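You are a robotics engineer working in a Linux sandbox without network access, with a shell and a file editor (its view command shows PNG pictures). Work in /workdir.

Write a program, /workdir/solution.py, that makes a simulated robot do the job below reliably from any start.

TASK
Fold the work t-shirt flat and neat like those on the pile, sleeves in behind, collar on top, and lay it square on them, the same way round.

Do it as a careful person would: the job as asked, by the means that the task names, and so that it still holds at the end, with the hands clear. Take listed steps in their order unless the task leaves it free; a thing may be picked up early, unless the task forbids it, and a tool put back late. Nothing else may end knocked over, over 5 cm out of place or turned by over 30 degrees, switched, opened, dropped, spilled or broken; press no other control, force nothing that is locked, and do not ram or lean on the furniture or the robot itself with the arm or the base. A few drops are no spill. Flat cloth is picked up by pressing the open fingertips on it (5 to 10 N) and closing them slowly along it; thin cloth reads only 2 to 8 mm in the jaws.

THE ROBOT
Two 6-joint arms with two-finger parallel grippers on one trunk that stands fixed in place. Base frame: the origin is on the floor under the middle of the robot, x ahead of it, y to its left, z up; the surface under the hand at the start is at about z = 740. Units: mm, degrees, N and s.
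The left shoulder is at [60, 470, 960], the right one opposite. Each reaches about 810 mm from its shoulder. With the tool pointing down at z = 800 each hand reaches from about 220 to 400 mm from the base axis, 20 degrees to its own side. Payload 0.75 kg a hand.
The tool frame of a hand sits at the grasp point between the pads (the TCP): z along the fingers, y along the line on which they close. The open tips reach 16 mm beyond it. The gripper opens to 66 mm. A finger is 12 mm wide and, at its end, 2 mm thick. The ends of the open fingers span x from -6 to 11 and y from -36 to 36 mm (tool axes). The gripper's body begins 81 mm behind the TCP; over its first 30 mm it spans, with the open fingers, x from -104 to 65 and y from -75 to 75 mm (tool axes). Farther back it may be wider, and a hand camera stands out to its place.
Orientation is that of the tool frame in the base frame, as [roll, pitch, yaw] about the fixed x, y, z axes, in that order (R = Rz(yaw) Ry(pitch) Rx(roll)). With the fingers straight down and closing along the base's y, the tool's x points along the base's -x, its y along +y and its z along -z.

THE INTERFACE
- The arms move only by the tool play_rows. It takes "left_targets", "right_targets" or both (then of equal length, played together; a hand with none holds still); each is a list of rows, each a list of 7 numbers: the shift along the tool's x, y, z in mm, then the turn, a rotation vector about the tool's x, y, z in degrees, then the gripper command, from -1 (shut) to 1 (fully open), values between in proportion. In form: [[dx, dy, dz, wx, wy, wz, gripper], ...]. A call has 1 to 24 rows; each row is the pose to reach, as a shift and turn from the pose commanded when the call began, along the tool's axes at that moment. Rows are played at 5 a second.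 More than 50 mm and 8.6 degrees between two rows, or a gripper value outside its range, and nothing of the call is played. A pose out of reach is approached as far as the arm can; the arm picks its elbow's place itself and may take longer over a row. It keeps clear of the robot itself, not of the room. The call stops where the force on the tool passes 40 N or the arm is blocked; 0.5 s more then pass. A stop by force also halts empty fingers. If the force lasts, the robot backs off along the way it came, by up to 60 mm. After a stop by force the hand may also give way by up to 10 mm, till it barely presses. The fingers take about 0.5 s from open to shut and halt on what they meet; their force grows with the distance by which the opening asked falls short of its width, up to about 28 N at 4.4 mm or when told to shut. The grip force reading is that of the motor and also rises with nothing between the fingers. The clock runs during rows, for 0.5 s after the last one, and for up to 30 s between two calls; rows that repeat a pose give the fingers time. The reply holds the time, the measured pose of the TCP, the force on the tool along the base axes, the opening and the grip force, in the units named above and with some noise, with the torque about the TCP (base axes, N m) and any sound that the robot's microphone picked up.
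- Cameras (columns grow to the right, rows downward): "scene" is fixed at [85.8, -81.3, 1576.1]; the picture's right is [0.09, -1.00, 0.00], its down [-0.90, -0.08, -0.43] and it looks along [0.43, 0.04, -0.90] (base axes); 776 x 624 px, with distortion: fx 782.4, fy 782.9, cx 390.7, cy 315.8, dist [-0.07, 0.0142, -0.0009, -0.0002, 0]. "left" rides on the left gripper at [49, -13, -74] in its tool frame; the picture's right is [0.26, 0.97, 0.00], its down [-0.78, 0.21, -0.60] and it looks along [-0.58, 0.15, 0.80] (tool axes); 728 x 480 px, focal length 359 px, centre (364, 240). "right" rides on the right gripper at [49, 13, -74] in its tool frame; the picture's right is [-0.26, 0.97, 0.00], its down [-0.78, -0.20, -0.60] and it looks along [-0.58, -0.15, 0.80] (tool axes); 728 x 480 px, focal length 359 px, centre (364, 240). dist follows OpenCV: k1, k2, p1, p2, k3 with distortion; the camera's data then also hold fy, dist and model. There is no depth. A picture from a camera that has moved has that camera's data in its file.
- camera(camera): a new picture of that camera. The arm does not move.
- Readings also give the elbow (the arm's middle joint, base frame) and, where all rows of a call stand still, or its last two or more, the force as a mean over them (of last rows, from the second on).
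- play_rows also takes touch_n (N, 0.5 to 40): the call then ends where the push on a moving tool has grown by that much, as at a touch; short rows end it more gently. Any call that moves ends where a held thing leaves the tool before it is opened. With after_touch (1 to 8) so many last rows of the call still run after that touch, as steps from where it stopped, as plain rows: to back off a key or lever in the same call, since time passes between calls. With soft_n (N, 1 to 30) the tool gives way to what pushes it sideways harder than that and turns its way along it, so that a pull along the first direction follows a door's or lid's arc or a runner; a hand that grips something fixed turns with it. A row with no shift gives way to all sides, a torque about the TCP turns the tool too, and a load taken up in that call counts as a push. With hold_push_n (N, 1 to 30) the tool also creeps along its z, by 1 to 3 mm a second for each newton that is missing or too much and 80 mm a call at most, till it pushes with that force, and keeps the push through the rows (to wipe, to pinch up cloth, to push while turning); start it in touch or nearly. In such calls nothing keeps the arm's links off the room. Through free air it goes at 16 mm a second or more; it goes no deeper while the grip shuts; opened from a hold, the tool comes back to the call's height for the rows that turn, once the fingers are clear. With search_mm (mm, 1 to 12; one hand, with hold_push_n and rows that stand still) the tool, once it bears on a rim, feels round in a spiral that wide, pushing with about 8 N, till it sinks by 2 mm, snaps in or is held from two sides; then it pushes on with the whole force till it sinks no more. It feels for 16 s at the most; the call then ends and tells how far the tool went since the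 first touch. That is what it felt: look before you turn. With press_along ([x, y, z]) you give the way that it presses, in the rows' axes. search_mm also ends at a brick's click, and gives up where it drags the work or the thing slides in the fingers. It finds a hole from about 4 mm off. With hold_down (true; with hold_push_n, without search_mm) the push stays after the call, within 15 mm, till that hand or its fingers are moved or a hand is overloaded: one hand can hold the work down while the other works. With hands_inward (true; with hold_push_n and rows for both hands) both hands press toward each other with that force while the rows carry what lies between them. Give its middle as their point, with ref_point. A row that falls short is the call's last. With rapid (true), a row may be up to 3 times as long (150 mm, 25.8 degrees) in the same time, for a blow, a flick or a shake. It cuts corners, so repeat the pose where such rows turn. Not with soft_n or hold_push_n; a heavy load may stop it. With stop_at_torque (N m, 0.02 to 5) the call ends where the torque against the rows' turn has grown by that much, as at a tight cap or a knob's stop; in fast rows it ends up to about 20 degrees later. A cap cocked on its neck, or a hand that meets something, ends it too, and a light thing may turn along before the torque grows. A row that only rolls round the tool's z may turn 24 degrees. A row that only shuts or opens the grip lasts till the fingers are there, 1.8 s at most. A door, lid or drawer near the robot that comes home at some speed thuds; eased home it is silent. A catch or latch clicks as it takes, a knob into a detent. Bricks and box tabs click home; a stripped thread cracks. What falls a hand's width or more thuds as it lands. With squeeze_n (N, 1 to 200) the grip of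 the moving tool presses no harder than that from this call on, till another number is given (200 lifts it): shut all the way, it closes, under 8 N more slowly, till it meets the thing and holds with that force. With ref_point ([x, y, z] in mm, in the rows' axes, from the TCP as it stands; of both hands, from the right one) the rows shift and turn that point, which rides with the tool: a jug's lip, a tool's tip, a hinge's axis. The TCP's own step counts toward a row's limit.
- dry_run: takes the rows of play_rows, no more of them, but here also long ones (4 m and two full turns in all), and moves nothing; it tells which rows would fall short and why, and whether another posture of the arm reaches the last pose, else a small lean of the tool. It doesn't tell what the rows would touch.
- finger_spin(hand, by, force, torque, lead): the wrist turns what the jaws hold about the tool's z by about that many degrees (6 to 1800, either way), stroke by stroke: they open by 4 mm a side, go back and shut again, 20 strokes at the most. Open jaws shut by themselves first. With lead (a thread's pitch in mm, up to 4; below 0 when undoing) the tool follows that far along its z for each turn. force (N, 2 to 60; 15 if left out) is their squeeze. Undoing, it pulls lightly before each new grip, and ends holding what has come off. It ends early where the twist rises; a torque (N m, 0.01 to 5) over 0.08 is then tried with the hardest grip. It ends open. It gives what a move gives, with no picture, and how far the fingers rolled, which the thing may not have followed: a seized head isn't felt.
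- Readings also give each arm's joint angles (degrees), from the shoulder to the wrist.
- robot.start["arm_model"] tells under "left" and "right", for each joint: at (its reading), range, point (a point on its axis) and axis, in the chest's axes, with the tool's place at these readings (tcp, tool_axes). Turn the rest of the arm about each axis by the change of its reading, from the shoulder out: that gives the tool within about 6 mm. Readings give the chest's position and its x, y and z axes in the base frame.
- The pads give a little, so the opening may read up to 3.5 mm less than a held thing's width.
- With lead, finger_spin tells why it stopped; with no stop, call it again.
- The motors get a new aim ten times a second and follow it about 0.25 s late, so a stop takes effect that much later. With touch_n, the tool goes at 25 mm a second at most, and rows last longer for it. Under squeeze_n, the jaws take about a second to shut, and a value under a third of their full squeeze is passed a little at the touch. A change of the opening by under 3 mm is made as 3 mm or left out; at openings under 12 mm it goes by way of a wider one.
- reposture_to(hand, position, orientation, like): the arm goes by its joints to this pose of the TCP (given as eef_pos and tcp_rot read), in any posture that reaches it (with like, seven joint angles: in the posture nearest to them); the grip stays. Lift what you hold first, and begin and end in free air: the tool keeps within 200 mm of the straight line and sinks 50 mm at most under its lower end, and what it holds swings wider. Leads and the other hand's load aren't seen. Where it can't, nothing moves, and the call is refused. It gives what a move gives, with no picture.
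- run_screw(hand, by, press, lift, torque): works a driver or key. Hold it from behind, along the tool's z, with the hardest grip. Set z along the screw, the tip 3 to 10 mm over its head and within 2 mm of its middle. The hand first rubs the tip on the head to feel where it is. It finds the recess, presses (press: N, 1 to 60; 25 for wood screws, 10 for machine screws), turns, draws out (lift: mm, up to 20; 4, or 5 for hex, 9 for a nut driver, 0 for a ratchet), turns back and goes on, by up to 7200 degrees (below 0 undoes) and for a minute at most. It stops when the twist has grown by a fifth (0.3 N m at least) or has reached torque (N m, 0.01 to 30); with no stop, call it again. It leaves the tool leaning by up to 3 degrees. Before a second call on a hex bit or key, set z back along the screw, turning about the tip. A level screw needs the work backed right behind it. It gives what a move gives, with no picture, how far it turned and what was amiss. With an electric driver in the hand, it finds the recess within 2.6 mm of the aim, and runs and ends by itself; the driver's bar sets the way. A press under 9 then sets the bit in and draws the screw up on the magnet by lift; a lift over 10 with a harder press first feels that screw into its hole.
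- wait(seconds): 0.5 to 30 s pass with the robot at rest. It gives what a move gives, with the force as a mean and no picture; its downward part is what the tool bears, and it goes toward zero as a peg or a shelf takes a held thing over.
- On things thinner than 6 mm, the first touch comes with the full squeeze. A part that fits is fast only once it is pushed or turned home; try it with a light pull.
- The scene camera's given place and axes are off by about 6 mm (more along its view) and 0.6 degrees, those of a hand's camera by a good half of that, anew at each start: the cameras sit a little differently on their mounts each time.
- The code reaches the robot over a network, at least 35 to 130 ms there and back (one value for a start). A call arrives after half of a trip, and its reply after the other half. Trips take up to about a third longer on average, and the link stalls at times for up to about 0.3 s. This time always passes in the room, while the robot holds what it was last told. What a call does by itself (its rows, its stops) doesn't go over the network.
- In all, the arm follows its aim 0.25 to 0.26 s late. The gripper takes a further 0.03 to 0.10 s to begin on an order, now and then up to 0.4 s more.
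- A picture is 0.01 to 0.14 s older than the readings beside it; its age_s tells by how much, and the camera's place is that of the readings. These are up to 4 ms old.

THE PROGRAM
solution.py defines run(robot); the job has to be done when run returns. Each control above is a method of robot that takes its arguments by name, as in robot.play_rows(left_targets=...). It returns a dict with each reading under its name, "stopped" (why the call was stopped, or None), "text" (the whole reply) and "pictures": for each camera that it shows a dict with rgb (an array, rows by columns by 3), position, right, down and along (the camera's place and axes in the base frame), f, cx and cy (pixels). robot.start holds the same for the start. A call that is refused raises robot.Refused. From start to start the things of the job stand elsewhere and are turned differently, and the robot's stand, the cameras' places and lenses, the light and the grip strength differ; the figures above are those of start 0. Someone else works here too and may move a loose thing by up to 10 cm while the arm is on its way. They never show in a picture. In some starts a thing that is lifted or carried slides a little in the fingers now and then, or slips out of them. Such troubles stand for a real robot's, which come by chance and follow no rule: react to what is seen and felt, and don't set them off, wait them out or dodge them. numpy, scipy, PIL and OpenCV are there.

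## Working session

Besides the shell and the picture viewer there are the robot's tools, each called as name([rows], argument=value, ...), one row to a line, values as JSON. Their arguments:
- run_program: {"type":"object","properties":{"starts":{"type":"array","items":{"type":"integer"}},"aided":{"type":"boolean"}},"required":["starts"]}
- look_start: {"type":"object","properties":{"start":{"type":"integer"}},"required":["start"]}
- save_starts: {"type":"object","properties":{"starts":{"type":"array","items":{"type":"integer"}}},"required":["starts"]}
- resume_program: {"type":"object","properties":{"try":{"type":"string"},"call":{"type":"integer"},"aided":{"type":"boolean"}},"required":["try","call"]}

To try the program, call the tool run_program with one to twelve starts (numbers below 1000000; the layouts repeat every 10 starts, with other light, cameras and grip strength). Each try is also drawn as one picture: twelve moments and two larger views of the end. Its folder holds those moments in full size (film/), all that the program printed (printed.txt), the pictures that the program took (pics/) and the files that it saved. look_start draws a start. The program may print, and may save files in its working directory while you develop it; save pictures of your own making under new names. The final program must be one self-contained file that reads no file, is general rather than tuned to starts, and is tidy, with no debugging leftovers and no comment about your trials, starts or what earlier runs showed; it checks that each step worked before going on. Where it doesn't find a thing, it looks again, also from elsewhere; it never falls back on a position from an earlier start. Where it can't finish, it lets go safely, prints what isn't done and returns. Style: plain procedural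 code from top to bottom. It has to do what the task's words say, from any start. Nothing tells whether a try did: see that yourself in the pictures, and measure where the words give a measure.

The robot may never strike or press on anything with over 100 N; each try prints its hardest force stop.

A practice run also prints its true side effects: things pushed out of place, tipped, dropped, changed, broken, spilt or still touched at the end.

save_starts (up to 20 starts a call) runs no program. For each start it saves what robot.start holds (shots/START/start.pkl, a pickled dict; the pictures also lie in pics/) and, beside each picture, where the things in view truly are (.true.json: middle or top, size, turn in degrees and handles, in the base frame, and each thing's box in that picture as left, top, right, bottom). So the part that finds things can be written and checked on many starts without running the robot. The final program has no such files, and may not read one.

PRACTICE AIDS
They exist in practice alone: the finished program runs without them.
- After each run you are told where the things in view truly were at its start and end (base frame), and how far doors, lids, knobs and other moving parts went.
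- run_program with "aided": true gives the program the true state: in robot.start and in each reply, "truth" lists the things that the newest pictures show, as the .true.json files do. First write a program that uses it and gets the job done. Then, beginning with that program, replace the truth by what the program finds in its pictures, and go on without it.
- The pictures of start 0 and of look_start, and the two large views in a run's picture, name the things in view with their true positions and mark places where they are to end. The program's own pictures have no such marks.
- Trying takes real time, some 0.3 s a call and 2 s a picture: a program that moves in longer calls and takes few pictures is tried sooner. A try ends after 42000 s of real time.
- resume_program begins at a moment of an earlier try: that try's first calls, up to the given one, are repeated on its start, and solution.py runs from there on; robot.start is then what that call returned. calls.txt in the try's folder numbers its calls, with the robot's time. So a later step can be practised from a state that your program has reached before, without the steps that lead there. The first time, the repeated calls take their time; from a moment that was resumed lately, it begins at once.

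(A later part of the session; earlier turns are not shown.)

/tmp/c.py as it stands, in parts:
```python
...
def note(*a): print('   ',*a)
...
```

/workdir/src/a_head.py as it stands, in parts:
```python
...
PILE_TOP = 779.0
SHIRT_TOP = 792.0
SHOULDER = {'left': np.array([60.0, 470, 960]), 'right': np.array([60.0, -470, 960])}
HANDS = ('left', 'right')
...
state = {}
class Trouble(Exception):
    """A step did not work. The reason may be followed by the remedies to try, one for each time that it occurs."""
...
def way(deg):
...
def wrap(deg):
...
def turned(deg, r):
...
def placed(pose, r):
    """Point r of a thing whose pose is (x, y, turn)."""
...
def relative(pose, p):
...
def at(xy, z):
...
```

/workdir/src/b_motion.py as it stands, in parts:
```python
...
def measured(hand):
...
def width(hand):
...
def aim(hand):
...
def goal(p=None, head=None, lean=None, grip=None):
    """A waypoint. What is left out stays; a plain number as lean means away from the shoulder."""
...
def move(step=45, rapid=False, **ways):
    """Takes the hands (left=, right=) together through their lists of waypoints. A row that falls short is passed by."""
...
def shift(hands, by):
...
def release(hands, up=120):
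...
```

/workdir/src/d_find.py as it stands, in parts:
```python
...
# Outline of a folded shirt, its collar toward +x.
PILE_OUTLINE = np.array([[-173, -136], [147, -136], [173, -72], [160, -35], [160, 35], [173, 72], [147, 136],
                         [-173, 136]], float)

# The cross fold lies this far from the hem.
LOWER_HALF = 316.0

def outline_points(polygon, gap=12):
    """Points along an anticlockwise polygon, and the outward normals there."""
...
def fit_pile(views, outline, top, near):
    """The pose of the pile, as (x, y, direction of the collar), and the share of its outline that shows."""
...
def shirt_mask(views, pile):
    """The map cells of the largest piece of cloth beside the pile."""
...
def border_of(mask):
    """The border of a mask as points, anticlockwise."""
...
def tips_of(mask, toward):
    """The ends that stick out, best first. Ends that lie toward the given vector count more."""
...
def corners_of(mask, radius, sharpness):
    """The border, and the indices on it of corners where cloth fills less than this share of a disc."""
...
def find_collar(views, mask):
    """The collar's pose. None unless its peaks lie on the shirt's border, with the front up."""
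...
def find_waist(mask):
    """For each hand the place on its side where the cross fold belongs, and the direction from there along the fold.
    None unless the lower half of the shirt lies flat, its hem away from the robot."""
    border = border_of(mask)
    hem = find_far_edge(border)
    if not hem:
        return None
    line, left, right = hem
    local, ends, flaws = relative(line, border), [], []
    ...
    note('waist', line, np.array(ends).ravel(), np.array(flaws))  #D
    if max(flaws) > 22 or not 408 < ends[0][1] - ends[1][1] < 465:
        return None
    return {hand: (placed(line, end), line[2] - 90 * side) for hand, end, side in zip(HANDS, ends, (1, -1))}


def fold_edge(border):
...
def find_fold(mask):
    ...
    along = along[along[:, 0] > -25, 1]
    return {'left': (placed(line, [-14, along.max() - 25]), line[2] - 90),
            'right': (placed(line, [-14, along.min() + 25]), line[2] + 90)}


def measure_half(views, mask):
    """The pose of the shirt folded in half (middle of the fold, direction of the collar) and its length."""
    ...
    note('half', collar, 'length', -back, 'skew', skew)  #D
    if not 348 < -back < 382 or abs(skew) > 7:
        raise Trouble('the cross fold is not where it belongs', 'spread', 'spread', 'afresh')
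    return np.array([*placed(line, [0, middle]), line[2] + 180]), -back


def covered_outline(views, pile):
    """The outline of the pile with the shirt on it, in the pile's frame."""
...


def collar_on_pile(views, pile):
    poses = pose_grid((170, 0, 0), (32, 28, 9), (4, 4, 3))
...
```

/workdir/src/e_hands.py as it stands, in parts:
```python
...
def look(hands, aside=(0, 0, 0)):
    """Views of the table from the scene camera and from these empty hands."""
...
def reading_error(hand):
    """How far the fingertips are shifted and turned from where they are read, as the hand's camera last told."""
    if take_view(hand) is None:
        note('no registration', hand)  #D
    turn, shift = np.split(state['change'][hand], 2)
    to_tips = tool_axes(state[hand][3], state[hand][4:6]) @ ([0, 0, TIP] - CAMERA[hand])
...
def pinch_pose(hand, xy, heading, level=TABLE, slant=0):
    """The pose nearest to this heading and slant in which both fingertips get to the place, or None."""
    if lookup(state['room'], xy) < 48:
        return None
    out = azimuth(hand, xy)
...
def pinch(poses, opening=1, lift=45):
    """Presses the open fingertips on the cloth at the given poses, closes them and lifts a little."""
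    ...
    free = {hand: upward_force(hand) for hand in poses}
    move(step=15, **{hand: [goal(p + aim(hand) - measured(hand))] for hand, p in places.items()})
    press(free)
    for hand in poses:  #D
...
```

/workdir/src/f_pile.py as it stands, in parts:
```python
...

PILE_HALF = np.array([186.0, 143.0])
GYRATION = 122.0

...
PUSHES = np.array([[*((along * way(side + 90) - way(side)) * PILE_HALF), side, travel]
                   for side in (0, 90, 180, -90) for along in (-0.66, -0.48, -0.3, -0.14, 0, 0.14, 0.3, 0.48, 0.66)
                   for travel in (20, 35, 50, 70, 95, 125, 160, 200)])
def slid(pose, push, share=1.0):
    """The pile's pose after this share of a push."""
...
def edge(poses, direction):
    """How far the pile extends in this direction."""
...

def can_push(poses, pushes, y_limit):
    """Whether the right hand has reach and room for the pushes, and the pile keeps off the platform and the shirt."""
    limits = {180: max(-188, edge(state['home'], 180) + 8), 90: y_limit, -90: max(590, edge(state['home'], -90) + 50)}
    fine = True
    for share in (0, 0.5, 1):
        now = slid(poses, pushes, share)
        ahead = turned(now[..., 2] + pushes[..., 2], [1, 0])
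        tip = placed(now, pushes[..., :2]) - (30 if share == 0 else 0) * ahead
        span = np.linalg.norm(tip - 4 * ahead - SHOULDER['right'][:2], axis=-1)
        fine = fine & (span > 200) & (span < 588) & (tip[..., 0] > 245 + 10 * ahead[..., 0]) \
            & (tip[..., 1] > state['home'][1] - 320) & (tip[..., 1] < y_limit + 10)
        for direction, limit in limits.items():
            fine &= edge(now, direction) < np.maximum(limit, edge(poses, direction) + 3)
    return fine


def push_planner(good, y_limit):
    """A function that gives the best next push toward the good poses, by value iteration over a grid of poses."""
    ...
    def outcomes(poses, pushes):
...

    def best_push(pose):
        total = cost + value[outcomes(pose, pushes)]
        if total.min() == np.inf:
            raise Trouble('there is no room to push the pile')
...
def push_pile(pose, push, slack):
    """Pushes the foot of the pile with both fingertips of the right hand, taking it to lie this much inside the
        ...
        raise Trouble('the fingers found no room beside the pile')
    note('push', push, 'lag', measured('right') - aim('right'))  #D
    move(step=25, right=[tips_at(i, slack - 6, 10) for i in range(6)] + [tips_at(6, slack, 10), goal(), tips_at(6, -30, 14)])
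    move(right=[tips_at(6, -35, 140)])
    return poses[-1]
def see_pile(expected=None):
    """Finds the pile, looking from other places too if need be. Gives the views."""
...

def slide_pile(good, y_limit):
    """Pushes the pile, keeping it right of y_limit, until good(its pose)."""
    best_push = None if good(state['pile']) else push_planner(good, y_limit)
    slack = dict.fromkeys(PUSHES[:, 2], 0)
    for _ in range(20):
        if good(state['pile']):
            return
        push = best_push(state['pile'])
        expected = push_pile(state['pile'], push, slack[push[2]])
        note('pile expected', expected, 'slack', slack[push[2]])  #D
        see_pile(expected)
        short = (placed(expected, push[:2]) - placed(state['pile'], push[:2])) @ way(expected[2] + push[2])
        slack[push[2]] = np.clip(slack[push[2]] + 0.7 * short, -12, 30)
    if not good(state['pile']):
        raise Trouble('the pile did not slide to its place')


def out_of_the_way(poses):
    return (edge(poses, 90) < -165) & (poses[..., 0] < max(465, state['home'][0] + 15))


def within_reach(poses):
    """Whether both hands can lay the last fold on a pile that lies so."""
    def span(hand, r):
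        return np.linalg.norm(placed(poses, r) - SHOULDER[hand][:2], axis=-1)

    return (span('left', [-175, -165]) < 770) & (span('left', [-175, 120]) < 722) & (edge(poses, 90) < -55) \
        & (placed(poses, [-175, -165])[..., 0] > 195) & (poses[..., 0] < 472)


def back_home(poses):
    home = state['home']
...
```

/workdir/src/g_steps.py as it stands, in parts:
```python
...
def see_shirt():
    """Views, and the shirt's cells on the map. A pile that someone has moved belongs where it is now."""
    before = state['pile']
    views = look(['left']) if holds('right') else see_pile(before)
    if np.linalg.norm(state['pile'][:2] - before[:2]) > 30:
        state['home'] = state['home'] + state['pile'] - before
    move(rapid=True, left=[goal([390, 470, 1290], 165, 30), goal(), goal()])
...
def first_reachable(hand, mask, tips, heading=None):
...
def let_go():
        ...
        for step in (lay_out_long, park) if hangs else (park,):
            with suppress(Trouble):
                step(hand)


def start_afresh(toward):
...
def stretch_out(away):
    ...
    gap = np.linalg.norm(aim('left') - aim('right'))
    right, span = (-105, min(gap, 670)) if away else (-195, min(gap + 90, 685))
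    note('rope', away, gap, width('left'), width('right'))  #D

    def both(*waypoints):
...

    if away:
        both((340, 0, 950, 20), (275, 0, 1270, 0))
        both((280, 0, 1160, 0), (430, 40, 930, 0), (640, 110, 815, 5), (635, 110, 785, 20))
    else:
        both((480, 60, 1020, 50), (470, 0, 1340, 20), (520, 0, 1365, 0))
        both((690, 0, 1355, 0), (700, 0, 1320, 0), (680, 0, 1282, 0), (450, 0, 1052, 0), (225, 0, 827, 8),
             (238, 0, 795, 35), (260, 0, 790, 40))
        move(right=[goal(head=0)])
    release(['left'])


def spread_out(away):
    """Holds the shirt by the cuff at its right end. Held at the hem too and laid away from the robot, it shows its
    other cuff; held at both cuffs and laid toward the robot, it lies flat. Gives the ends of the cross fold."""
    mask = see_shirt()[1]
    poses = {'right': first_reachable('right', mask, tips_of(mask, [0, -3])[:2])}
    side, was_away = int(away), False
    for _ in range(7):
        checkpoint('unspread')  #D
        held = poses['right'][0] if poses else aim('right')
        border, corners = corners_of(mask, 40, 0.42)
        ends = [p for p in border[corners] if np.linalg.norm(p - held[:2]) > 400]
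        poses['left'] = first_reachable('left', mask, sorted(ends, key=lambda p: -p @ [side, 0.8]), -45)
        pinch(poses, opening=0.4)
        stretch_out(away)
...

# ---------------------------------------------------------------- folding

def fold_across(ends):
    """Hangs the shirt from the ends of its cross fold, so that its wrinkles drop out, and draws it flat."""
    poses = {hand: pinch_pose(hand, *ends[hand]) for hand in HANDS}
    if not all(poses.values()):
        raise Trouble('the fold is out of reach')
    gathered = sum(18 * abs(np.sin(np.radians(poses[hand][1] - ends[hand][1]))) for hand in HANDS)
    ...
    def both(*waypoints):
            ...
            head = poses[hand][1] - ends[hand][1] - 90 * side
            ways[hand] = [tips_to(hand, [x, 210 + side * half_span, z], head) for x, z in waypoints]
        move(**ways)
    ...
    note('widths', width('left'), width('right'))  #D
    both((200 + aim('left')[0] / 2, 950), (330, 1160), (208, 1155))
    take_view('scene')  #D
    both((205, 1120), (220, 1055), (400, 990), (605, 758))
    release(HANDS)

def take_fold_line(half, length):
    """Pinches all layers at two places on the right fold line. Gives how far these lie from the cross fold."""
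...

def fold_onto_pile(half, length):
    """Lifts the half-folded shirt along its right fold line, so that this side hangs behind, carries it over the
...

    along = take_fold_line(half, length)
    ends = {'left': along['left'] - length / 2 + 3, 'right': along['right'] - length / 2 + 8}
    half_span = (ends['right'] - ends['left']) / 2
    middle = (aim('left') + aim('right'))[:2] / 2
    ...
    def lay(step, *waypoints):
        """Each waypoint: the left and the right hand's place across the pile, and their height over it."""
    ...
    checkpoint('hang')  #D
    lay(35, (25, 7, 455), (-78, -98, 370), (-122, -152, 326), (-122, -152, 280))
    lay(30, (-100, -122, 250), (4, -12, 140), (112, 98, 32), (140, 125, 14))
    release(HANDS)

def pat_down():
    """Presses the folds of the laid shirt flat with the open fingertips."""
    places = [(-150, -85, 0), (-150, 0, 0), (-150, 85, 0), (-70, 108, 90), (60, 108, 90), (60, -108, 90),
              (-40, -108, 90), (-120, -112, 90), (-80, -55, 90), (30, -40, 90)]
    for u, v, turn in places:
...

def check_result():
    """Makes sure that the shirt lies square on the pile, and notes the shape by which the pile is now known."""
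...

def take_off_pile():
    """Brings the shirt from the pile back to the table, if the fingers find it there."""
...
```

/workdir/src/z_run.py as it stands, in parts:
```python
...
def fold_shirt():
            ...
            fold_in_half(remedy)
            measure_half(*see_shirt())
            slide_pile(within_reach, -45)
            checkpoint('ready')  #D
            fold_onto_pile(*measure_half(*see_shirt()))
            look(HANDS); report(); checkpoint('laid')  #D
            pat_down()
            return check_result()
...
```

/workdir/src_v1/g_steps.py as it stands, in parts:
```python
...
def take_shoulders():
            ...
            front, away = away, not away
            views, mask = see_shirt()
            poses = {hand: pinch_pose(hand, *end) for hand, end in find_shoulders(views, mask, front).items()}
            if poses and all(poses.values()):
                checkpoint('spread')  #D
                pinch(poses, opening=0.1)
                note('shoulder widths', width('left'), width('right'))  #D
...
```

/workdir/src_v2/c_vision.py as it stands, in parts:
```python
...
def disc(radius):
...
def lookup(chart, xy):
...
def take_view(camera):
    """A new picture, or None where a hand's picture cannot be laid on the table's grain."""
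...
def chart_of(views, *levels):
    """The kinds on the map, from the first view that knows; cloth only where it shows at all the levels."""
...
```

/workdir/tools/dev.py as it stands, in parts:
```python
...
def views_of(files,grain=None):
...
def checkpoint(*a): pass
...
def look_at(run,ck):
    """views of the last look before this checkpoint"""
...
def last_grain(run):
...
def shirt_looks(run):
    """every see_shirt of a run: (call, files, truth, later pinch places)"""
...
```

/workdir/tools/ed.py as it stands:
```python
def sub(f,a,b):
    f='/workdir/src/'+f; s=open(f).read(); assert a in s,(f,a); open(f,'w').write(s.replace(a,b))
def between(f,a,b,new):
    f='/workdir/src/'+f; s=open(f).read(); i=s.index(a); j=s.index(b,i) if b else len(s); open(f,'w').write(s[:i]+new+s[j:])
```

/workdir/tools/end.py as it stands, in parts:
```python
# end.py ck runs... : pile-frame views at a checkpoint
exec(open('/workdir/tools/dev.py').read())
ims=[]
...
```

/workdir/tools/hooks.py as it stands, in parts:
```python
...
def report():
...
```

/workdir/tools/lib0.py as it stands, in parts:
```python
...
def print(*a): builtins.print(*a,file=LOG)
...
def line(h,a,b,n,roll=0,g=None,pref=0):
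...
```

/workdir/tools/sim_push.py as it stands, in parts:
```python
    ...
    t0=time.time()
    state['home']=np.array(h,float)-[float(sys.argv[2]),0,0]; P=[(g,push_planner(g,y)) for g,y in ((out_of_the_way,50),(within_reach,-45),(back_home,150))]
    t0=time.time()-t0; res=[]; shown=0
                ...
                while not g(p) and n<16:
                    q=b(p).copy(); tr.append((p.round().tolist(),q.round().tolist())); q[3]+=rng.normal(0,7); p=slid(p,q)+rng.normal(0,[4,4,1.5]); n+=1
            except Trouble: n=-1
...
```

View /workdir/pics/m.png

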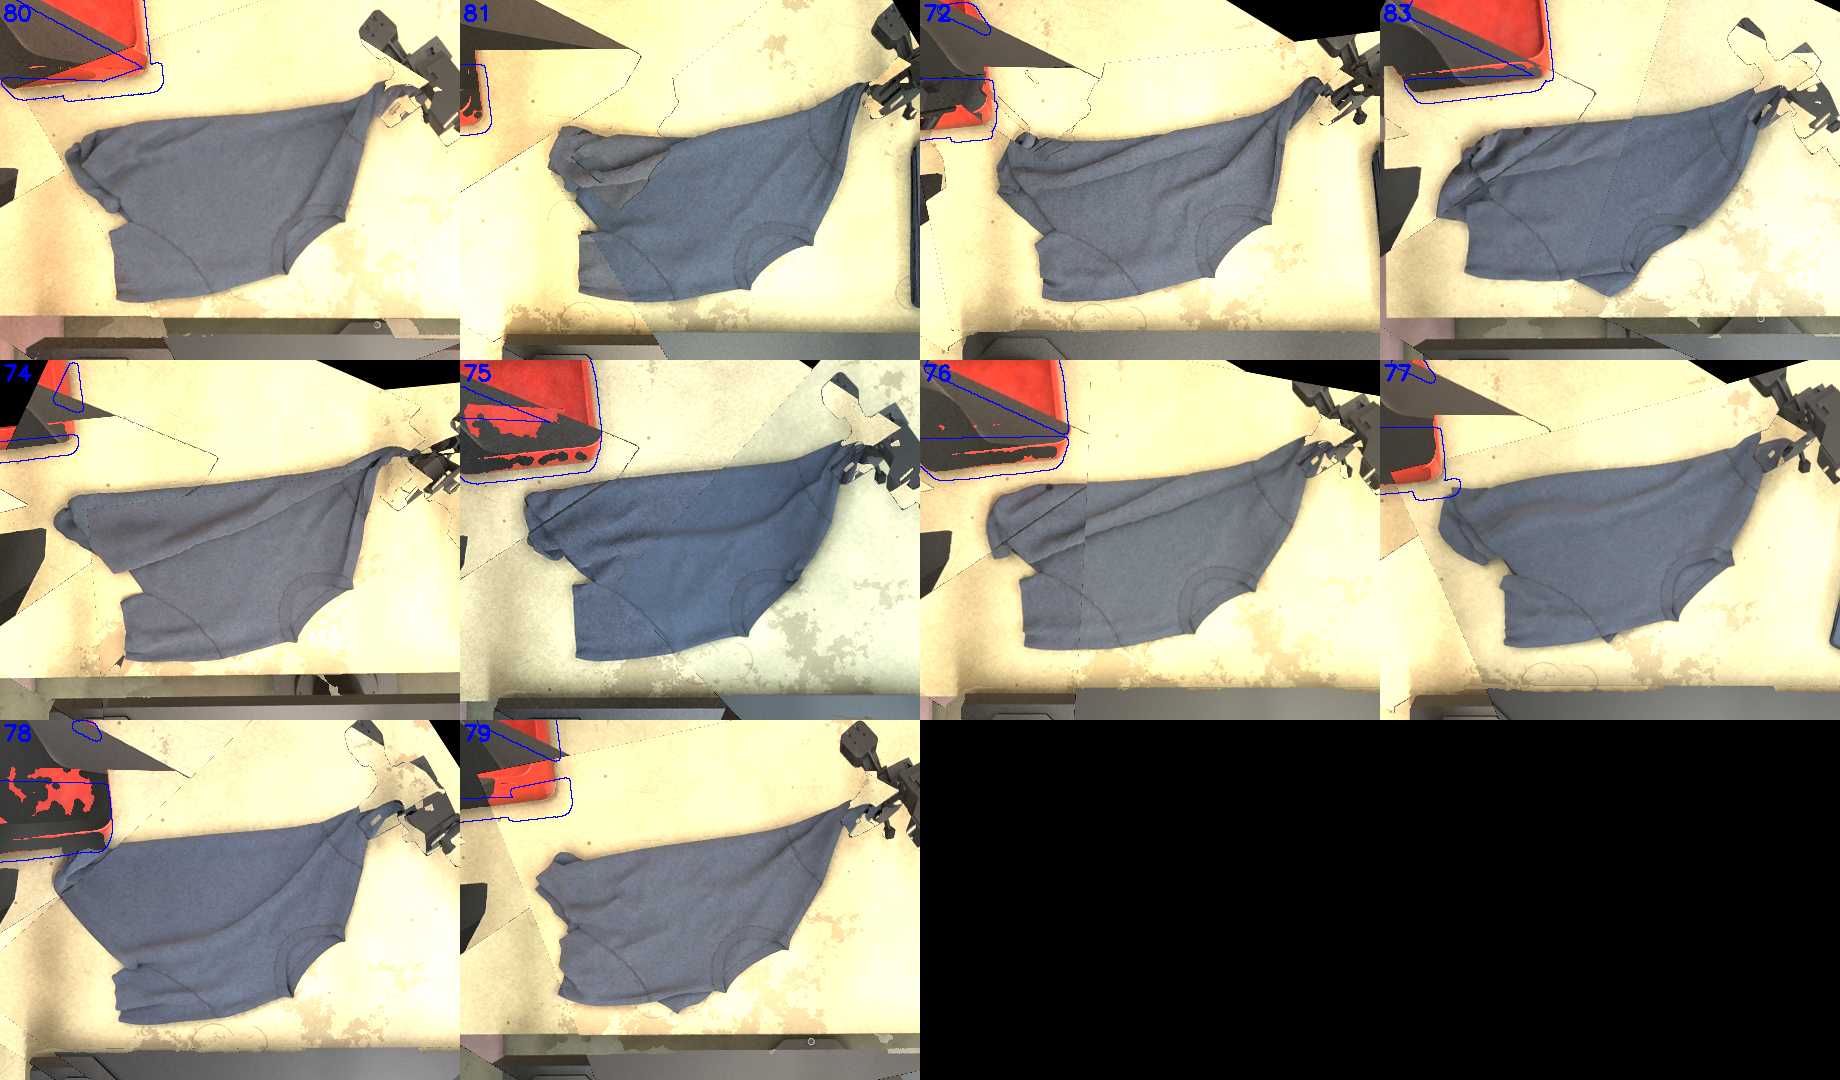

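```bash
cd /workdir && cp -r src src_v3 && cat > /tmp/e.py <<'EOF'
exec(open('/workdir/tools/ed.py').read())
# ---- finding
between('d_find.py','PILE_OUTLINE = ','# The cross fold','''PILE_OUTLINE = np.array([[-171, -135], [142, -137], [175, -72], [163, -30], [163, 30], [175, 72], [142, 137],
                         [-171, 135], [-177, 0]], float)
PILE_HALF = np.array([186.0, 143.0])

''')
sub('d_find.py','LOWER_HALF = 316.0','LOWER_HALF = 320.0')
sub('f_pile.py','PILE_HALF = np.array([186.0, 143.0])\n','')
sub('d_find.py','''    if max(flaws) > 22 or not 408 < ends[0][1] - ends[1][1] < 465:
''','''    if max(flaws) > 22 or not 408 < ends[0][1] - ends[1][1] < 470 or placed(line, ends)[:, 0].min() < 315:
''')
sub('d_find.py','348 < -back < 382','345 < -back < 390')
sub('d_find.py','''[-14, along.max() - 25]''','''[-18, along.max() - 18]''')
sub('d_find.py','''[-14, along.min() + 25]''','''[-18, along.min() + 18]''')
between('d_find.py','def covered_outline','def collar_on_pile','''def covered_mask(views, pile):
    """The map cells of the pile with the shirt on it."""
    charts = np.array([chart_of([view], SHIRT_TOP) for view in views])
    cloth = ((charts.max(0) > 0.3) & (charts.min(0) > -0.3)).astype(np.uint8)
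    cloth = cv2.morphologyEx(cv2.morphologyEx(cloth, cv2.MORPH_CLOSE, disc(2)), cv2.MORPH_OPEN, disc(2))
    pieces = cv2.connectedComponents(cloth)[1]
    piece = lookup(pieces, placed(pile, PILE_OUTLINE / 2)).max()
    if not piece:
        raise Trouble('the shirt was not seen on the pile')
    return (pieces == piece).astype(np.uint8)


def overhangs(mask, pile):
    """For each direction in the pile's frame, and the left and right end of the side that faces that way: how far
    cloth stands out beyond the bare pile."""
    points, normals = outline_points(PILE_OUTLINE, 6)
    found = {}
    for side in (0, 90, 180, 270):
        rays = points[:, None] + np.arange(1, 80)[:, None] * way(side)
        beyond = lookup(mask, placed(pile, rays)).sum(1)
        for end in (1, -1):
            part = (normals @ way(side) > 0.7) & (end * points @ way(side + 90) > 40)
            found[side, end] = np.percentile(beyond[part], 85)
    return found


''')
# ---- hands
sub('e_hands.py','''    """How far the fingertips are shifted and turned from where they are read, as the hand's camera last told."""
    if take_view(hand) is None:
        note('no registration', hand)  #D
''','''    """How far the fingertips are shifted and turned from where they are read, as the hand's camera tells.
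    The hand rises where the camera sees too little of the table."""
    for _ in range(3):
        if take_view(hand):
            break
        note('no registration', hand)  #D
        move(**{hand: [goal(aim(hand) + [0, 0, 80]), goal(), goal()]})
''')
sub('e_hands.py','''    if lookup(state['room'], xy) < 48:
''','''    if lookup(state['room'], xy) < 48 or level < PILE_TOP and (np.abs(relative(state['pile'], xy)) < PILE_HALF + 32).all():
''')
sub('e_hands.py','''    move(step=15, **{hand: [goal(p + aim(hand) - measured(hand))] for hand, p in places.items()})
''','''    with suppress(Trouble):
        move(**{hand: [goal(p + aim(hand) - measured(hand) + [0, 0, rise]) for rise in (22, 12, 6, 2)]
                for hand, p in places.items()})
''')
# ---- pile
between('f_pile.py','def can_push','def push_planner','''def can_push(poses, pushes, y_limit):
    """Whether the right hand has reach and room for the pushes, and it and the pile keep off the platform and the shirt."""
    limits = {180: max(-188, edge(state['home'], 180) + 8), 90: y_limit, -90: max(590, edge(state['home'], -90) + 50)}
    fine = True
    for share in (0, 0.5, 1):
        now = slid(poses, pushes, share)
        ahead = turned(now[..., 2] + pushes[..., 2], [1, 0])
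        tip = placed(now, pushes[..., :2]) - (30 if share == 0 else 0) * ahead
        span = np.linalg.norm(tip - 4 * ahead - SHOULDER['right'][:2], axis=-1)
        fine = fine & (span > 200) & (span < 588) & (tip[..., 0] > np.minimum(252 + 60 * ahead[..., 0], 275)) \\
            & (tip[..., 1] > state['home'][1] - 320) & (tip[..., 1] < y_limit - 36 * np.abs(ahead[..., 0]) - 8)
        for direction, limit in limits.items():
            fine &= edge(now, direction) < np.maximum(limit, edge(poses, direction) + 3)
    return fine


''')
sub('f_pile.py','''    def best_push(pose):
        total = cost + value[outcomes(pose, pushes)]
''','''    def best_push(pose, barred):
        total = cost + value[outcomes(pose, pushes)]
        for push in barred:
            total[np.linalg.norm(pushes[:, :2] - push[:2], axis=1) < 30] = np.inf
''')
sub('f_pile.py','''    note('push', push, 'lag', measured('right') - aim('right'))  #D
''','''    note('push', push, 'lag', measured('right') - aim('right'))  #D
    slack -= 1.5 * (measured('right') - aim('right'))[:2] @ way(directions[0])
''')
between('f_pile.py','def slide_pile','def out_of_the_way','''def slide_pile(good, y_limit):
    """Pushes the pile, keeping it right of y_limit, until good(its pose)."""
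    best_push = None if good(state['pile']) else push_planner(good, y_limit)
    slack, barred = dict.fromkeys(PUSHES[:, 2], 0), []
    for _ in range(20):
        if good(state['pile']):
            return
        push = best_push(state['pile'], barred)
        try:
            expected = push_pile(state['pile'], push, slack[push[2]])
        except Trouble as trouble:
            note('TROUBLE', trouble)  #D
            barred.append(push)
            shift(['right'], [0, 0, 130])
            see_pile(state['pile'])
            continue
        note('pile expected', expected, 'slack', slack[push[2]])  #D
        see_pile(expected)
        short = (placed(expected, push[:2]) - placed(state['pile'], push[:2])) @ way(expected[2] + push[2])
        slack[push[2]], barred = np.clip(slack[push[2]] + 0.5 * short, -12, 25), []
    if not good(state['pile']):
        raise Trouble('the pile did not slide to its place')


''')
between('f_pile.py','def within_reach','def back_home','''def within_reach(poses):
    """Whether both hands can lay the last fold on a pile that lies so."""
    turning, end = placed(poses, [-165, -122]), placed(poses, [-165, 135])
    return (np.linalg.norm(turning - SHOULDER['left'][:2], axis=-1) < 775) & (turning[..., 0] > 235) \\
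        & (np.linalg.norm(end - SHOULDER['left'][:2], axis=-1) < 742) & (poses[..., 0] < 472)


''')
# ---- steps
sub('g_steps.py','''    right, span = (-105, min(gap, 670)) if away else (-195, min(gap + 90, 685))
''','''    aside = next((y for y in (0, 25) if lookup(state['room'], [700, 395 - y]) > 15), 50)
    right, span = (-105, min(gap, 670)) if away else (-195 - aside, min(gap + 90, 685))
''')
sub('g_steps.py','''    poses = {'right': first_reachable('right', mask, tips_of(mask, [0, -3])[:2])}
    side, was_away = int(away), False
    for _ in range(7):
        checkpoint('unspread')  #D
        held = poses['right'][0] if poses else aim('right')
        border, corners = corners_of(mask, 40, 0.42)
        ends = [p for p in border[corners] if np.linalg.norm(p - held[:2]) > 400]
        poses['left'] = first_reachable('left', mask, sorted(ends, key=lambda p: -p @ [side, 0.8]), -45)
''','''    if away:
        poses = {'right': first_reachable('right', mask, tips_of(mask, [0, -3])[:2])}
    else:
        poses = {hand: first_reachable(hand, mask, [max(border_of(mask), key=lambda p: p @ [-0.3, side])], -60 * side)
                 for hand, side in zip(HANDS, (1, -1))}
    side, was_away = 1, False
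    for _ in range(7):
        checkpoint('unspread')  #D
        if 'left' not in poses:
            held = poses['right'][0] if poses else aim('right')
            border, corners = corners_of(mask, 40, 0.42)
            ends = [p for p in border[corners] if np.linalg.norm(p - held[:2]) > 400]
            poses['left'] = first_reachable('left', mask, sorted(ends, key=lambda p: -p @ [side, 0.8]), -45)
''')
sub('g_steps.py',"raise Trouble('the fold is out of reach')","raise Trouble('the fold is out of reach', 'spread', 'afresh')")
sub('g_steps.py','210 + side * half_span','228 + side * half_span')
sub('g_steps.py','both((205, 1120), (220, 1055), (400, 990), (605, 758))','both((200, 1120), (213, 1055), (390, 990), (592, 758))')
sub('g_steps.py','(330, 1160), (208, 1155))','(330, 1160), (203, 1155))')
sub('g_steps.py',"    take_view('scene')  #D\n    both((200","    both((200")
between('g_steps.py','def take_fold_line','def fold_onto_pile','''def take_fold_line(half):
    """Pinches all layers at two places on the right fold line."""
    poses = {hand: pinch_pose(hand, placed(half, [HOLDS[hand], 143]), half[2] - 190, slant=21) for hand in HANDS}
    if not all(poses.values()):
        raise Trouble('the fold line is out of reach', 'smooth', 'spread')
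    pinch(poses, lift=18)
    note('widths', width('left'), width('right'), poses)  #D
    if width('right') < 4.3:
        raise Trouble('the right hand does not get all layers', 'smooth', 'spread')


''')
sub('g_steps.py','''# ---------------------------------------------------------------- folding
''','''# ---------------------------------------------------------------- folding

# For the last fold, the hands hold the shirt this far from its cross fold.
HOLDS = {'left': 18, 'right': 262}

''')
sub('g_steps.py','''    along = take_fold_line(half, length)
    ends = {'left': along['left'] - length / 2 + 3, 'right': along['right'] - length / 2 + 8}
''','''    take_fold_line(half)
    ends = {'left': HOLDS['left'] - length / 2 + 4, 'right': HOLDS['right'] - length / 2 + 9}
''')
sub('g_steps.py','''    lay(35, (25, 7, 455), (-78, -98, 370), (-122, -152, 326), (-122, -152, 280))
    lay(30, (-100, -122, 250), (4, -12, 140), (112, 98, 32), (140, 125, 14))
''','''    lay(35, (25, 7, 449), (-78, -98, 364), (-120, -150, 322), (-120, -150, 274))
    lay(30, (-98, -120, 244), (4, -12, 136), (109, 95, 32), (137, 122, 14))
''')
sub('g_steps.py','''    places = [(-150, -85, 0), (-150, 0, 0), (-150, 85, 0), (-70, 108, 90), (60, 108, 90), (60, -108, 90),
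              (-40, -108, 90), (-120, -112, 90), (-80, -55, 90), (30, -40, 90)]''','''    places = [(-150, -95, 0), (-150, 95, 0), (80, 112, 90), (-40, -115, 90), (-125, -122, 90), (-120, -90, 45),
              (-135, -105, -45), (-150, -10, 0)]''')
between('g_steps.py','def check_result','def take_off_pile','''def see_packet():
    """Views from above the laid shirt, and its overhangs. From now on the pile is known by this shape."""
    views = []
    for aside in ((-10, 100, 0), (0, 0, 0), (30, 70, -30), (-20, 40, -30)):
        if len(views) < 2:
            views += look(['right'], aside)[1:]
    if not views:
        raise Trouble('the shirt was not seen on the pile')
    mask = covered_mask(views, state['pile'])
    border = relative(state['pile'], border_of(mask)).astype(np.float32)
    state['shape'] = cv2.approxPolyDP(border, 3, True)[:, 0].astype(float), SHIRT_TOP
    note('VERDICT', overhangs(mask, state['pile'])); report(); checkpoint('seen')  #D
    return views, overhangs(mask, state['pile'])


def square_up():
    """Where the shirt stands out beyond the pile, draws it in by the corner opposite."""
    for _ in range(3):
        beyond = see_packet()[1]
        needs = {(side, end): beyond[(side + 180) % 360, -end] - 1.5 * beyond[side, end] for side, end in beyond}
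        side, end = max(needs, key=needs.get)
        pull = min(0.8 * needs[side, end], 45) * way(side)
        corner = np.rint(way(side) + end * way(side + 90)) * [128, 108] - [14, 0] - pull
        pose = pinch_pose('right', placed(state['pile'], corner), state['pile'][2] + side % 180, PILE_TOP + 4)
        if needs[side, end] < 14 or not pose:
            return
        note('PULL', side, end, pull, corner)  #D
        with suppress(Trouble):
            pinch({'right': pose}, opening=-0.1, lift=16)
            move(step=10, right=[goal(aim('right') + at(turned(state['pile'][2], pull + 4 * way(side)), 0)), goal()])
        release(['right'])


def check_result():
    views, beyond = see_packet()
    if not collar_on_pile(views, state['pile']) or max(beyond.values()) > 30:
        raise Trouble('the shirt does not lie square on the pile')


''')
sub('z_run.py','''            measure_half(*see_shirt())
            slide_pile(within_reach, -45)
''','''            views, mask = see_shirt()
            measure_half(views, mask)
            note('shirt edge', border_of(mask)[:, 1].min())  #D
            slide_pile(within_reach, np.clip(border_of(mask)[:, 1].min() - 6, -80, -50))
''')
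sub('z_run.py','''            look(HANDS); report(); checkpoint('laid')  #D
''','''            look(['left'])
            square_up()
''')
sub('d_find.py',"    return np.array([*placed(line, [0, middle]), line[2] + 180]), -back","    return np.array([*placed(line, [0, middle]), line[2] + 180]), -back")
EOF
python3 /tmp/e.py; sed -i 's/(within_reach,-45)/(within_reach,float(os.environ.get("YL",-70)))/; s/q=b(p).copy()/q=b(p,[]).copy()/' tools/sim_push.py; (python3 tools/sim_push.py 0,1,2,3,4 5 > /tmp/a.txt & python3 tools/sim_push.py 5,6,7,8,9 5 > /tmp/b.txt; wait); cat /tmp/a.txt /tmp/b.txt
```

```text
(501, -427, 21) 37 [[0, 0, 0, 0, 0, 0, 0, 0, 0, 0, 0, 0, 0, 0, 0, 0], [4, 4, 4, 4, 4, 4, 4, 4, 4, 4, 4, 4, 4, 4, 4, 4], [2, 3, 3, 3, 3, 3, 2, 3, 2, 4, 2, 3, 2, 3, 3, 3]]
(399, -268, 10) 37 [[1, 1, 1, 1, 1, 1, 1, 1, 1, 1, 1, 1, 1, 1, 1, 1], [4, 4, 2, 4, 4, 5, 4, 5, 5, 3, 5, 4, 4, 16, 4, 12], [4, 3, 2, 3, 2, 3, 4, 3, 4, 2, 3, 4, 2, 4, 2, 3]]
(399, -308, 16) 37 [[1, 1, 1, 1, 1, 1, 1, 1, 1, 1, 1, 1, 1, 1, 1, 1], [2, 2, 5, 2, 2, 4, 4, 3, 4, 4, 4, 5, 4, 6, 4, 8], [4, 2, 2, 3, 2, 4, 2, 2, 4, 3, 5, 4, 3, 4, 2, 3]]
(491, -438, -12) 36 [[0, 0, 0, 0, 0, 0, 0, 0, 0, 0, 0, 0, 0, 0, 0, 0], [6, 5, 5, 5, 4, 2, 3, 4, 3, 4, 5, 7, 3, 2, 4, 2], [2, 2, 2, 2, 2, 2, 2, 2, 2, 2, 2, 2, 2, 2, 4, 2]]
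(452, -245, 10) 37 [[1, 1, 1, 1, 1, 1, 1, 1, 1, 1, 1, 1, 1, 1, 1, 1], [2, 2, 3, 3, 3, 4, 3, 4, 2, 4, 5, 3, 3, 3, 2, 2], [2, 2, 2, 2, 6, 3, 2, 2, 2, 2, 2, 4, 10, 2, 2, 2]]
(385, -465, 3) 37 [[0, 0, 0, 0, 0, 0, 0, 0, 0, 0, 0, 0, 0, 0, 0, 0], [3, 8, 6, 4, 6, 5, 3, 3, 12, 5, 3, 4, 3, 6, 3, 3], [3, 2, 2, 3, 4, 1, 2, 3, 3, 2, 3, 3, 3, 2, 2, 3]]
(403, -433, -8) 36 [[0, 0, 0, 0, 0, 0, 0, 0, 0, 0, 0, 0, 0, 0, 0, 0], [3, 3, 3, 3, 3, 3, 3, 4, 3, 3, 2, 3, 3, 3, 3, 3], [2, 3, 3, 2, 2, 2, 2, 2, 2, 2, 1, 3, 2, 1, 2, 3]]
(405, -367, -13) 38 [[0, 0, 0, 0, 0, 0, 0, 0, 0, 0, 0, 0, 0, 0, 0, 0], [4, 4, 5, 7, 4, 5, 4, 5, 5, 5, 4, 5, 4, 5, 4, 4], [1, 1, 3, 1, 3, 3, 2, 3, 3, 3, 2, 2, 3, 4, 3, 4]]
(411, -416, 12) 37 [[0, 0, 0, 0, 0, 0, 0, 0, 0, 0, 0, 0, 0, 0, 0, 0], [3, 3, 3, 3, 3, 3, 3, 3, 3, 3, 3, 3, 3, 3, 3, 3], [4, 2, 2, 3, 6, 4, 2, 3, 2, 3, 3, 4, 2, 2, 2, 3]]
(455, -424, -10) 36 [[0, 0, 0, 0, 0, 0, 0, 0, 0, 0, 0, 0, 0, 0, 0, 0], [2, 2, 2, 2, 2, 2, 2, 3, 2, 2, 2, 2, 2, 2, 2, 2], [2, 2, 2, 3, 2, 2, 2, 2, 2, 2, 2, 2, 2, 2, 4, 2]]
```

```bash
cd /workdir && cat > /tmp/p.py <<'EOF'
exec(open('/workdir/tools/dev.py').read())
for run in ['055_start76','055_start79','055_start81']:
    V=look_at(run,'patted'); print(run,{k:int(v) for k,v in overhangs(covered_mask(V[-1:],state['pile']),state['pile']).items()})
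for run in ['055_start80','055_start81','054_start72','055_start83','055_start74','054_start75','055_start76','055_start77','054_start78','055_start79','054_start69','054_start70','054_start71']:
    g=last_grain(run); S=shirt_looks(run); k=7 if run.endswith('77') else 3
    S=[s for s in S if len(s[1])<=4]; s=[s for s in S if s[2] and abs(s[2]['own_corners'][0][0]-330)<40 and abs(s[2]['own_corners'][1][0]-330)<40 and s[2]['own_corners'][0][1]<20][0]
    V=views_of(s[1],g)
    P=fit_pile(V,PILE_OUTLINE,PILE_TOP,None)[0]
    m=shirt_mask(V,P); b=border_of(m); m2=shirt_mask(V[::-1],P); 
    L=[]
    for mm in (m,m2,shirt_mask(V[1:]+V[:1],P)):
        c=find_collar(V,mm); f=fold_edge(border_of(mm)); L.append(None if c is None else (round(-relative(f,c[:2])[0]),round(float(f[2]),1),round(float(wrap(c[2]-180)),1)))
    c=find_collar(V,m)
    print(run,'edge',b[:,1].min(),b[:,1].max(),'collar',c,L)
EOF
python3 /tmp/p.py > /tmp/a.txt & cat > /tmp/q.py <<'EOF'
exec(open('/workdir/tools/dev.py').read())
rng=np.random.default_rng(1)
homes=[(501,-427,21),(399,-337,0),(491,-438,-12),(432,-373,-5),(385,-465,3),(403,-433,-8),(405,-367,-13),(411,-416,12),(455,-424,-10)]
state['home']=np.array([400,-400,0.])
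for YL in (-80,-65,-50):
    b=push_planner(within_reach,YL); E=[];N=[]
    for h in homes*6:
        p=np.array(h,float)+rng.normal(0,[5,5,2]); n=0
        while not within_reach(p) and n<20:
            q=b(p,[]).copy(); q[3]+=rng.normal(0,7); p=slid(p,q)+rng.normal(0,[4,4,1.5]); n+=1
        E.append([*p,edge(p,90)]); N.append(n)
    print(YL,np.bincount(N),np.percentile(E,[0,10,50,90,100],axis=0).T)
EOF
python3 /tmp/q.py; wait; cat /tmp/a.txt
```

```text
-80 [ 0  2  7 12 15  4  3  6  0  1  0  0  0  1  0  0  0  1  1  0  1] [[ 378.4  431.3  447.1  463.7  471.2]
 [-344.4 -329.7 -318.7 -310.7 -302.2]
 [ -65.4  -60.3  -55.   -48.6    2.1]
 [-180.2  -98.2  -85.2  -76.7  -69.1]]
-65 [ 0  1  7 17  9  6  4  2  1  1  3  1  0  0  0  0  0  0  1  0  1] [[ 415.7  435.3  448.2  466.7  520.2]
 [-367.2 -328.1 -310.1 -297.5 -281.9]
 [ -72.   -64.7  -55.3  -44.4  -39.8]
 [-146.1  -94.9  -77.5  -65.1  -54.6]]
-50 [ 0  7 15 15 11  2  1  0  0  1  0  0  0  0  1  0  0  0  0  0  1] [[ 425.1  440.6  452.2  464.   508.7]
 [-323.5 -314.  -291.3 -281.6 -272.8]
 [ -67.8  -63.1  -53.3  -40.2  -35.3]
 [ -89.7  -80.2  -61.   -51.   -42.6]]
055_start76 {(0, 1): 9, (0, -1): 15, (90, 1): 12, (90, -1): 9, (180, 1): 1, (180, -1): 0, (270, 1): 21, (270, -1): 30}
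055_start79 {(0, 1): 14, (0, -1): 14, (90, 1): 13, (90, -1): 7, (180, 1): 0, (180, -1): 2, (270, 1): 11, (270, -1): 19}
055_start81 {(0, 1): 14, (0, -1): 11, (90, 1): 13, (90, -1): 8, (180, 1): 38, (180, -1): 12, (270, 1): 15, (270, -1): 23}
055_start80 edge -98.0 518.0 collar [ 236.   187.  -178.5] [(388, 0.8, 1.5), (381, 0.8, 0.7), (380, 0.8, 1.5)]
055_start81 edge -86.0 496.0 collar [ 253.   214.  -183.9] [(374, -0.4, -3.9), (370, -0.7, -4.5), (371, -0.7, -3.8)]
054_start72 edge -96.0 502.0 collar [ 249.   189.  -180.7] [(377, -0.7, -0.7), (371, -1.1, -0.7), (370, -1.0, -0.7)]
055_start83 edge -90.0 500.0 collar [ 253.   206.  -182.3] [(353, 0.4, -2.3), (348, -0.3, -2.2), (348, -0.2, -2.2)]
055_start74 edge -108.0 482.0 collar [ 247.   184.  -179.2] [(361, 0.3, 0.8), (360, 0.3, 0.0), (358, 0.3, 0.0)]
054_start75 edge -94.0 512.0 collar [ 264.   218.  -181.5] [(361, 1.4, -1.5), (357, 1.2, -0.8), (361, 1.2, -2.3)]
055_start76 edge -92.0 496.0 collar [ 265.   180.  -176.2] [(363, -0.2, 3.8), (357, -0.1, 2.4), (358, -0.1, 3.0)]
055_start77 edge -94.0 520.0 collar [ 250.   194.  -178.5] [(383, 0.4, 1.5), (378, 0.2, -0.8), (377, 0.2, -0.7)]
054_start78 edge -84.0 518.0 collar [ 256.  187. -180.] [(359, 1.1, 0.0), (356, 0.5, 0.0), (355, 0.7, 0.0)]
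055_start79 edge -84.0 498.0 collar [ 246.  202. -180.] [(369, 0.2, 0.0), (364, -0.1, 0.8), (363, 0.2, 0.0)]
054_start69 edge -86.0 502.0 collar [ 247.   198.  -182.3] [(366, -0.7, -2.3), (361, -0.7, -2.2), (361, -0.5, -1.5)]
054_start70 edge -86.0 506.0 collar [ 246.  201. -180.] [(369, -0.5, 0.0), (365, -0.4, 1.5), (365, -0.5, 1.5)]
054_start71 edge -114.0 498.0 collar [ 259.   191.  -180.7] [(371, 1.4, -0.7), (368, 0.8, 1.5), (369, 1.0, 0.0)]
```

```bash
cd /workdir && cat > /tmp/q.py <<'EOF'
exec(open('/workdir/tools/dev.py').read())
rng=np.random.default_rng(1)
homes=[(501,-427,21),(399,-337,0),(491,-438,-12),(432,-373,-5),(385,-465,3),(403,-433,-8),(405,-367,-13),(411,-416,12),(455,-424,-10)]
state['home']=np.array([400,-400,0.])
for YL in (-72,):
    b=push_planner(within_reach,YL); E=[];N=[]
    for h in homes*15:
        p=np.array(h,float)+rng.normal(0,[5,5,2]); n=0; tr=[]
        while not within_reach(p) and n<20:
            q=b(p,[]).copy(); tr.append((p.round().tolist(),q.round().tolist())); q[3]+=rng.normal(0,7); p=slid(p,q)+rng.normal(0,[4,4,1.5]); n+=1
        N.append(n)
        if n>10: print(*tr[:12],'',sep='\n')
    print(YL,np.bincount(N))
EOF
python3 /tmp/q.py | head -70
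```

```text
([502.0, -430.0, 21.0], [-123.0, -143.0, 90.0, 95.0])
([505.0, -338.0, -24.0], [-26.0, 143.0, -90.0, 35.0])
([499.0, -362.0, -23.0], [-0.0, 143.0, -90.0, 20.0])
([495.0, -382.0, -23.0], [-123.0, -143.0, 90.0, 20.0])
([513.0, -367.0, -31.0], [-89.0, 143.0, -90.0, 20.0])
([506.0, -386.0, -26.0], [-123.0, 143.0, -90.0, 50.0])
([499.0, -427.0, -8.0], [89.0, -143.0, 90.0, 95.0])
([478.0, -330.0, 25.0], [-89.0, -143.0, 90.0, 50.0])
([459.0, -271.0, 10.0], [56.0, 143.0, -90.0, 125.0])
([455.0, -390.0, -15.0], [-123.0, -143.0, 90.0, 50.0])
([480.0, -357.0, -35.0], [186.0, -94.0, 180.0, 70.0])

([384.0, -469.0, 4.0], [-89.0, -143.0, 90.0, 20.0])
([379.0, -461.0, -0.0], [26.0, -143.0, 90.0, 20.0])
([379.0, -438.0, 0.0], [-0.0, -143.0, 90.0, 20.0])
([380.0, -432.0, 5.0], [-89.0, -143.0, 90.0, 20.0])
([377.0, -413.0, -0.0], [-0.0, 143.0, -90.0, 35.0])
([379.0, -432.0, -1.0], [26.0, -143.0, 90.0, 20.0])
([381.0, -418.0, 1.0], [-56.0, -143.0, 90.0, 20.0])
([379.0, -402.0, -4.0], [-0.0, 143.0, -90.0, 35.0])
([381.0, -431.0, -2.0], [-0.0, -143.0, 90.0, 125.0])
([387.0, -308.0, -1.0], [-56.0, 143.0, -90.0, 35.0])
([389.0, -358.0, 9.0], [56.0, 143.0, -90.0, 70.0])
([388.0, -423.0, -6.0], [-26.0, -143.0, 90.0, 50.0])

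([381.0, -462.0, 4.0], [-89.0, -143.0, 90.0, 20.0])
([375.0, -442.0, -1.0], [26.0, -143.0, 90.0, 20.0])
([372.0, -432.0, 1.0], [-56.0, -143.0, 90.0, 20.0])
([375.0, -415.0, -2.0], [56.0, -143.0, 90.0, 20.0])
([368.0, -384.0, 7.0], [56.0, 143.0, -90.0, 50.0])
([370.0, -423.0, -5.0], [-26.0, -143.0, 90.0, 20.0])
([366.0, -420.0, -6.0], [-26.0, -143.0, 90.0, 70.0])
([380.0, -351.0, -13.0], [89.0, -143.0, 90.0, 70.0])
([383.0, -265.0, 16.0], [-26.0, 143.0, -90.0, 95.0])
([415.0, -357.0, 26.0], [123.0, 143.0, -90.0, 70.0])
([426.0, -438.0, -11.0], [-89.0, -143.0, 90.0, 95.0])
([471.0, -351.0, -48.0], [186.0, -69.0, 180.0, 35.0])

([392.0, -339.0, 2.0], [-56.0, 143.0, -90.0, 35.0])
([392.0, -368.0, 7.0], [26.0, 143.0, -90.0, 70.0])
([388.0, -432.0, 3.0], [-89.0, -143.0, 90.0, 20.0])
([393.0, -411.0, -8.0], [-26.0, -143.0, 90.0, 35.0])
([397.0, -379.0, -10.0], [123.0, -143.0, 90.0, 35.0])
([396.0, -339.0, 6.0], [26.0, 143.0, -90.0, 95.0])
([394.0, -436.0, -6.0], [-26.0, -143.0, 90.0, 20.0])
([399.0, -400.0, -10.0], [-26.0, 143.0, -90.0, 20.0])
([400.0, -428.0, -10.0], [-56.0, -143.0, 90.0, 95.0])
([438.0, -329.0, -32.0], [-186.0, 43.0, 0.0, 50.0])
([478.0, -367.0, -44.0], [186.0, -69.0, 180.0, 70.0])

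([382.0, -468.0, 1.0], [-56.0, -143.0, 90.0, 20.0])
([385.0, -436.0, -5.0], [-26.0, -143.0, 90.0, 20.0])
([385.0, -430.0, -5.0], [-26.0, -143.0, 90.0, 20.0])
([389.0, -404.0, -9.0], [-26.0, 143.0, -90.0, 20.0])
([380.0, -425.0, -6.0], [-26.0, -143.0, 90.0, 50.0])
([385.0, -379.0, -12.0], [-26.0, 143.0, -90.0, 50.0])
([381.0, -421.0, -5.0], [-26.0, -143.0, 90.0, 20.0])
([375.0, -405.0, -5.0], [-26.0, -143.0, 90.0, 20.0])
([371.0, -391.0, -9.0], [-26.0, -143.0, 90.0, 70.0])
([376.0, -326.0, -19.0], [89.0, -143.0, 90.0, 50.0])
([391.0, -280.0, -1.0], [-26.0, 143.0, -90.0, 95.0])
([392.0, -376.0, 9.0], [56.0, 143.0, -90.0, 50.0])

([380.0, -470.0, 2.0], [-56.0, -143.0, 90.0, 20.0])
([380.0, -460.0, -3.0], [-0.0, -143.0, 90.0, 20.0])
([386.0, -451.0, -3.0], [-0.0, -143.0, 90.0, 20.0])
([386.0, -428.0, -2.0], [-26.0, 143.0, -90.0, 20.0])
([383.0, -448.0, -3.0], [-0.0, -143.0, 90.0, 50.0])
([382.0, -397.0, -4.0], [-0.0, -143.0, 90.0, 50.0])
([386.0, -356.0, -3.0], [26.0, -143.0, 90.0, 70.0])
```

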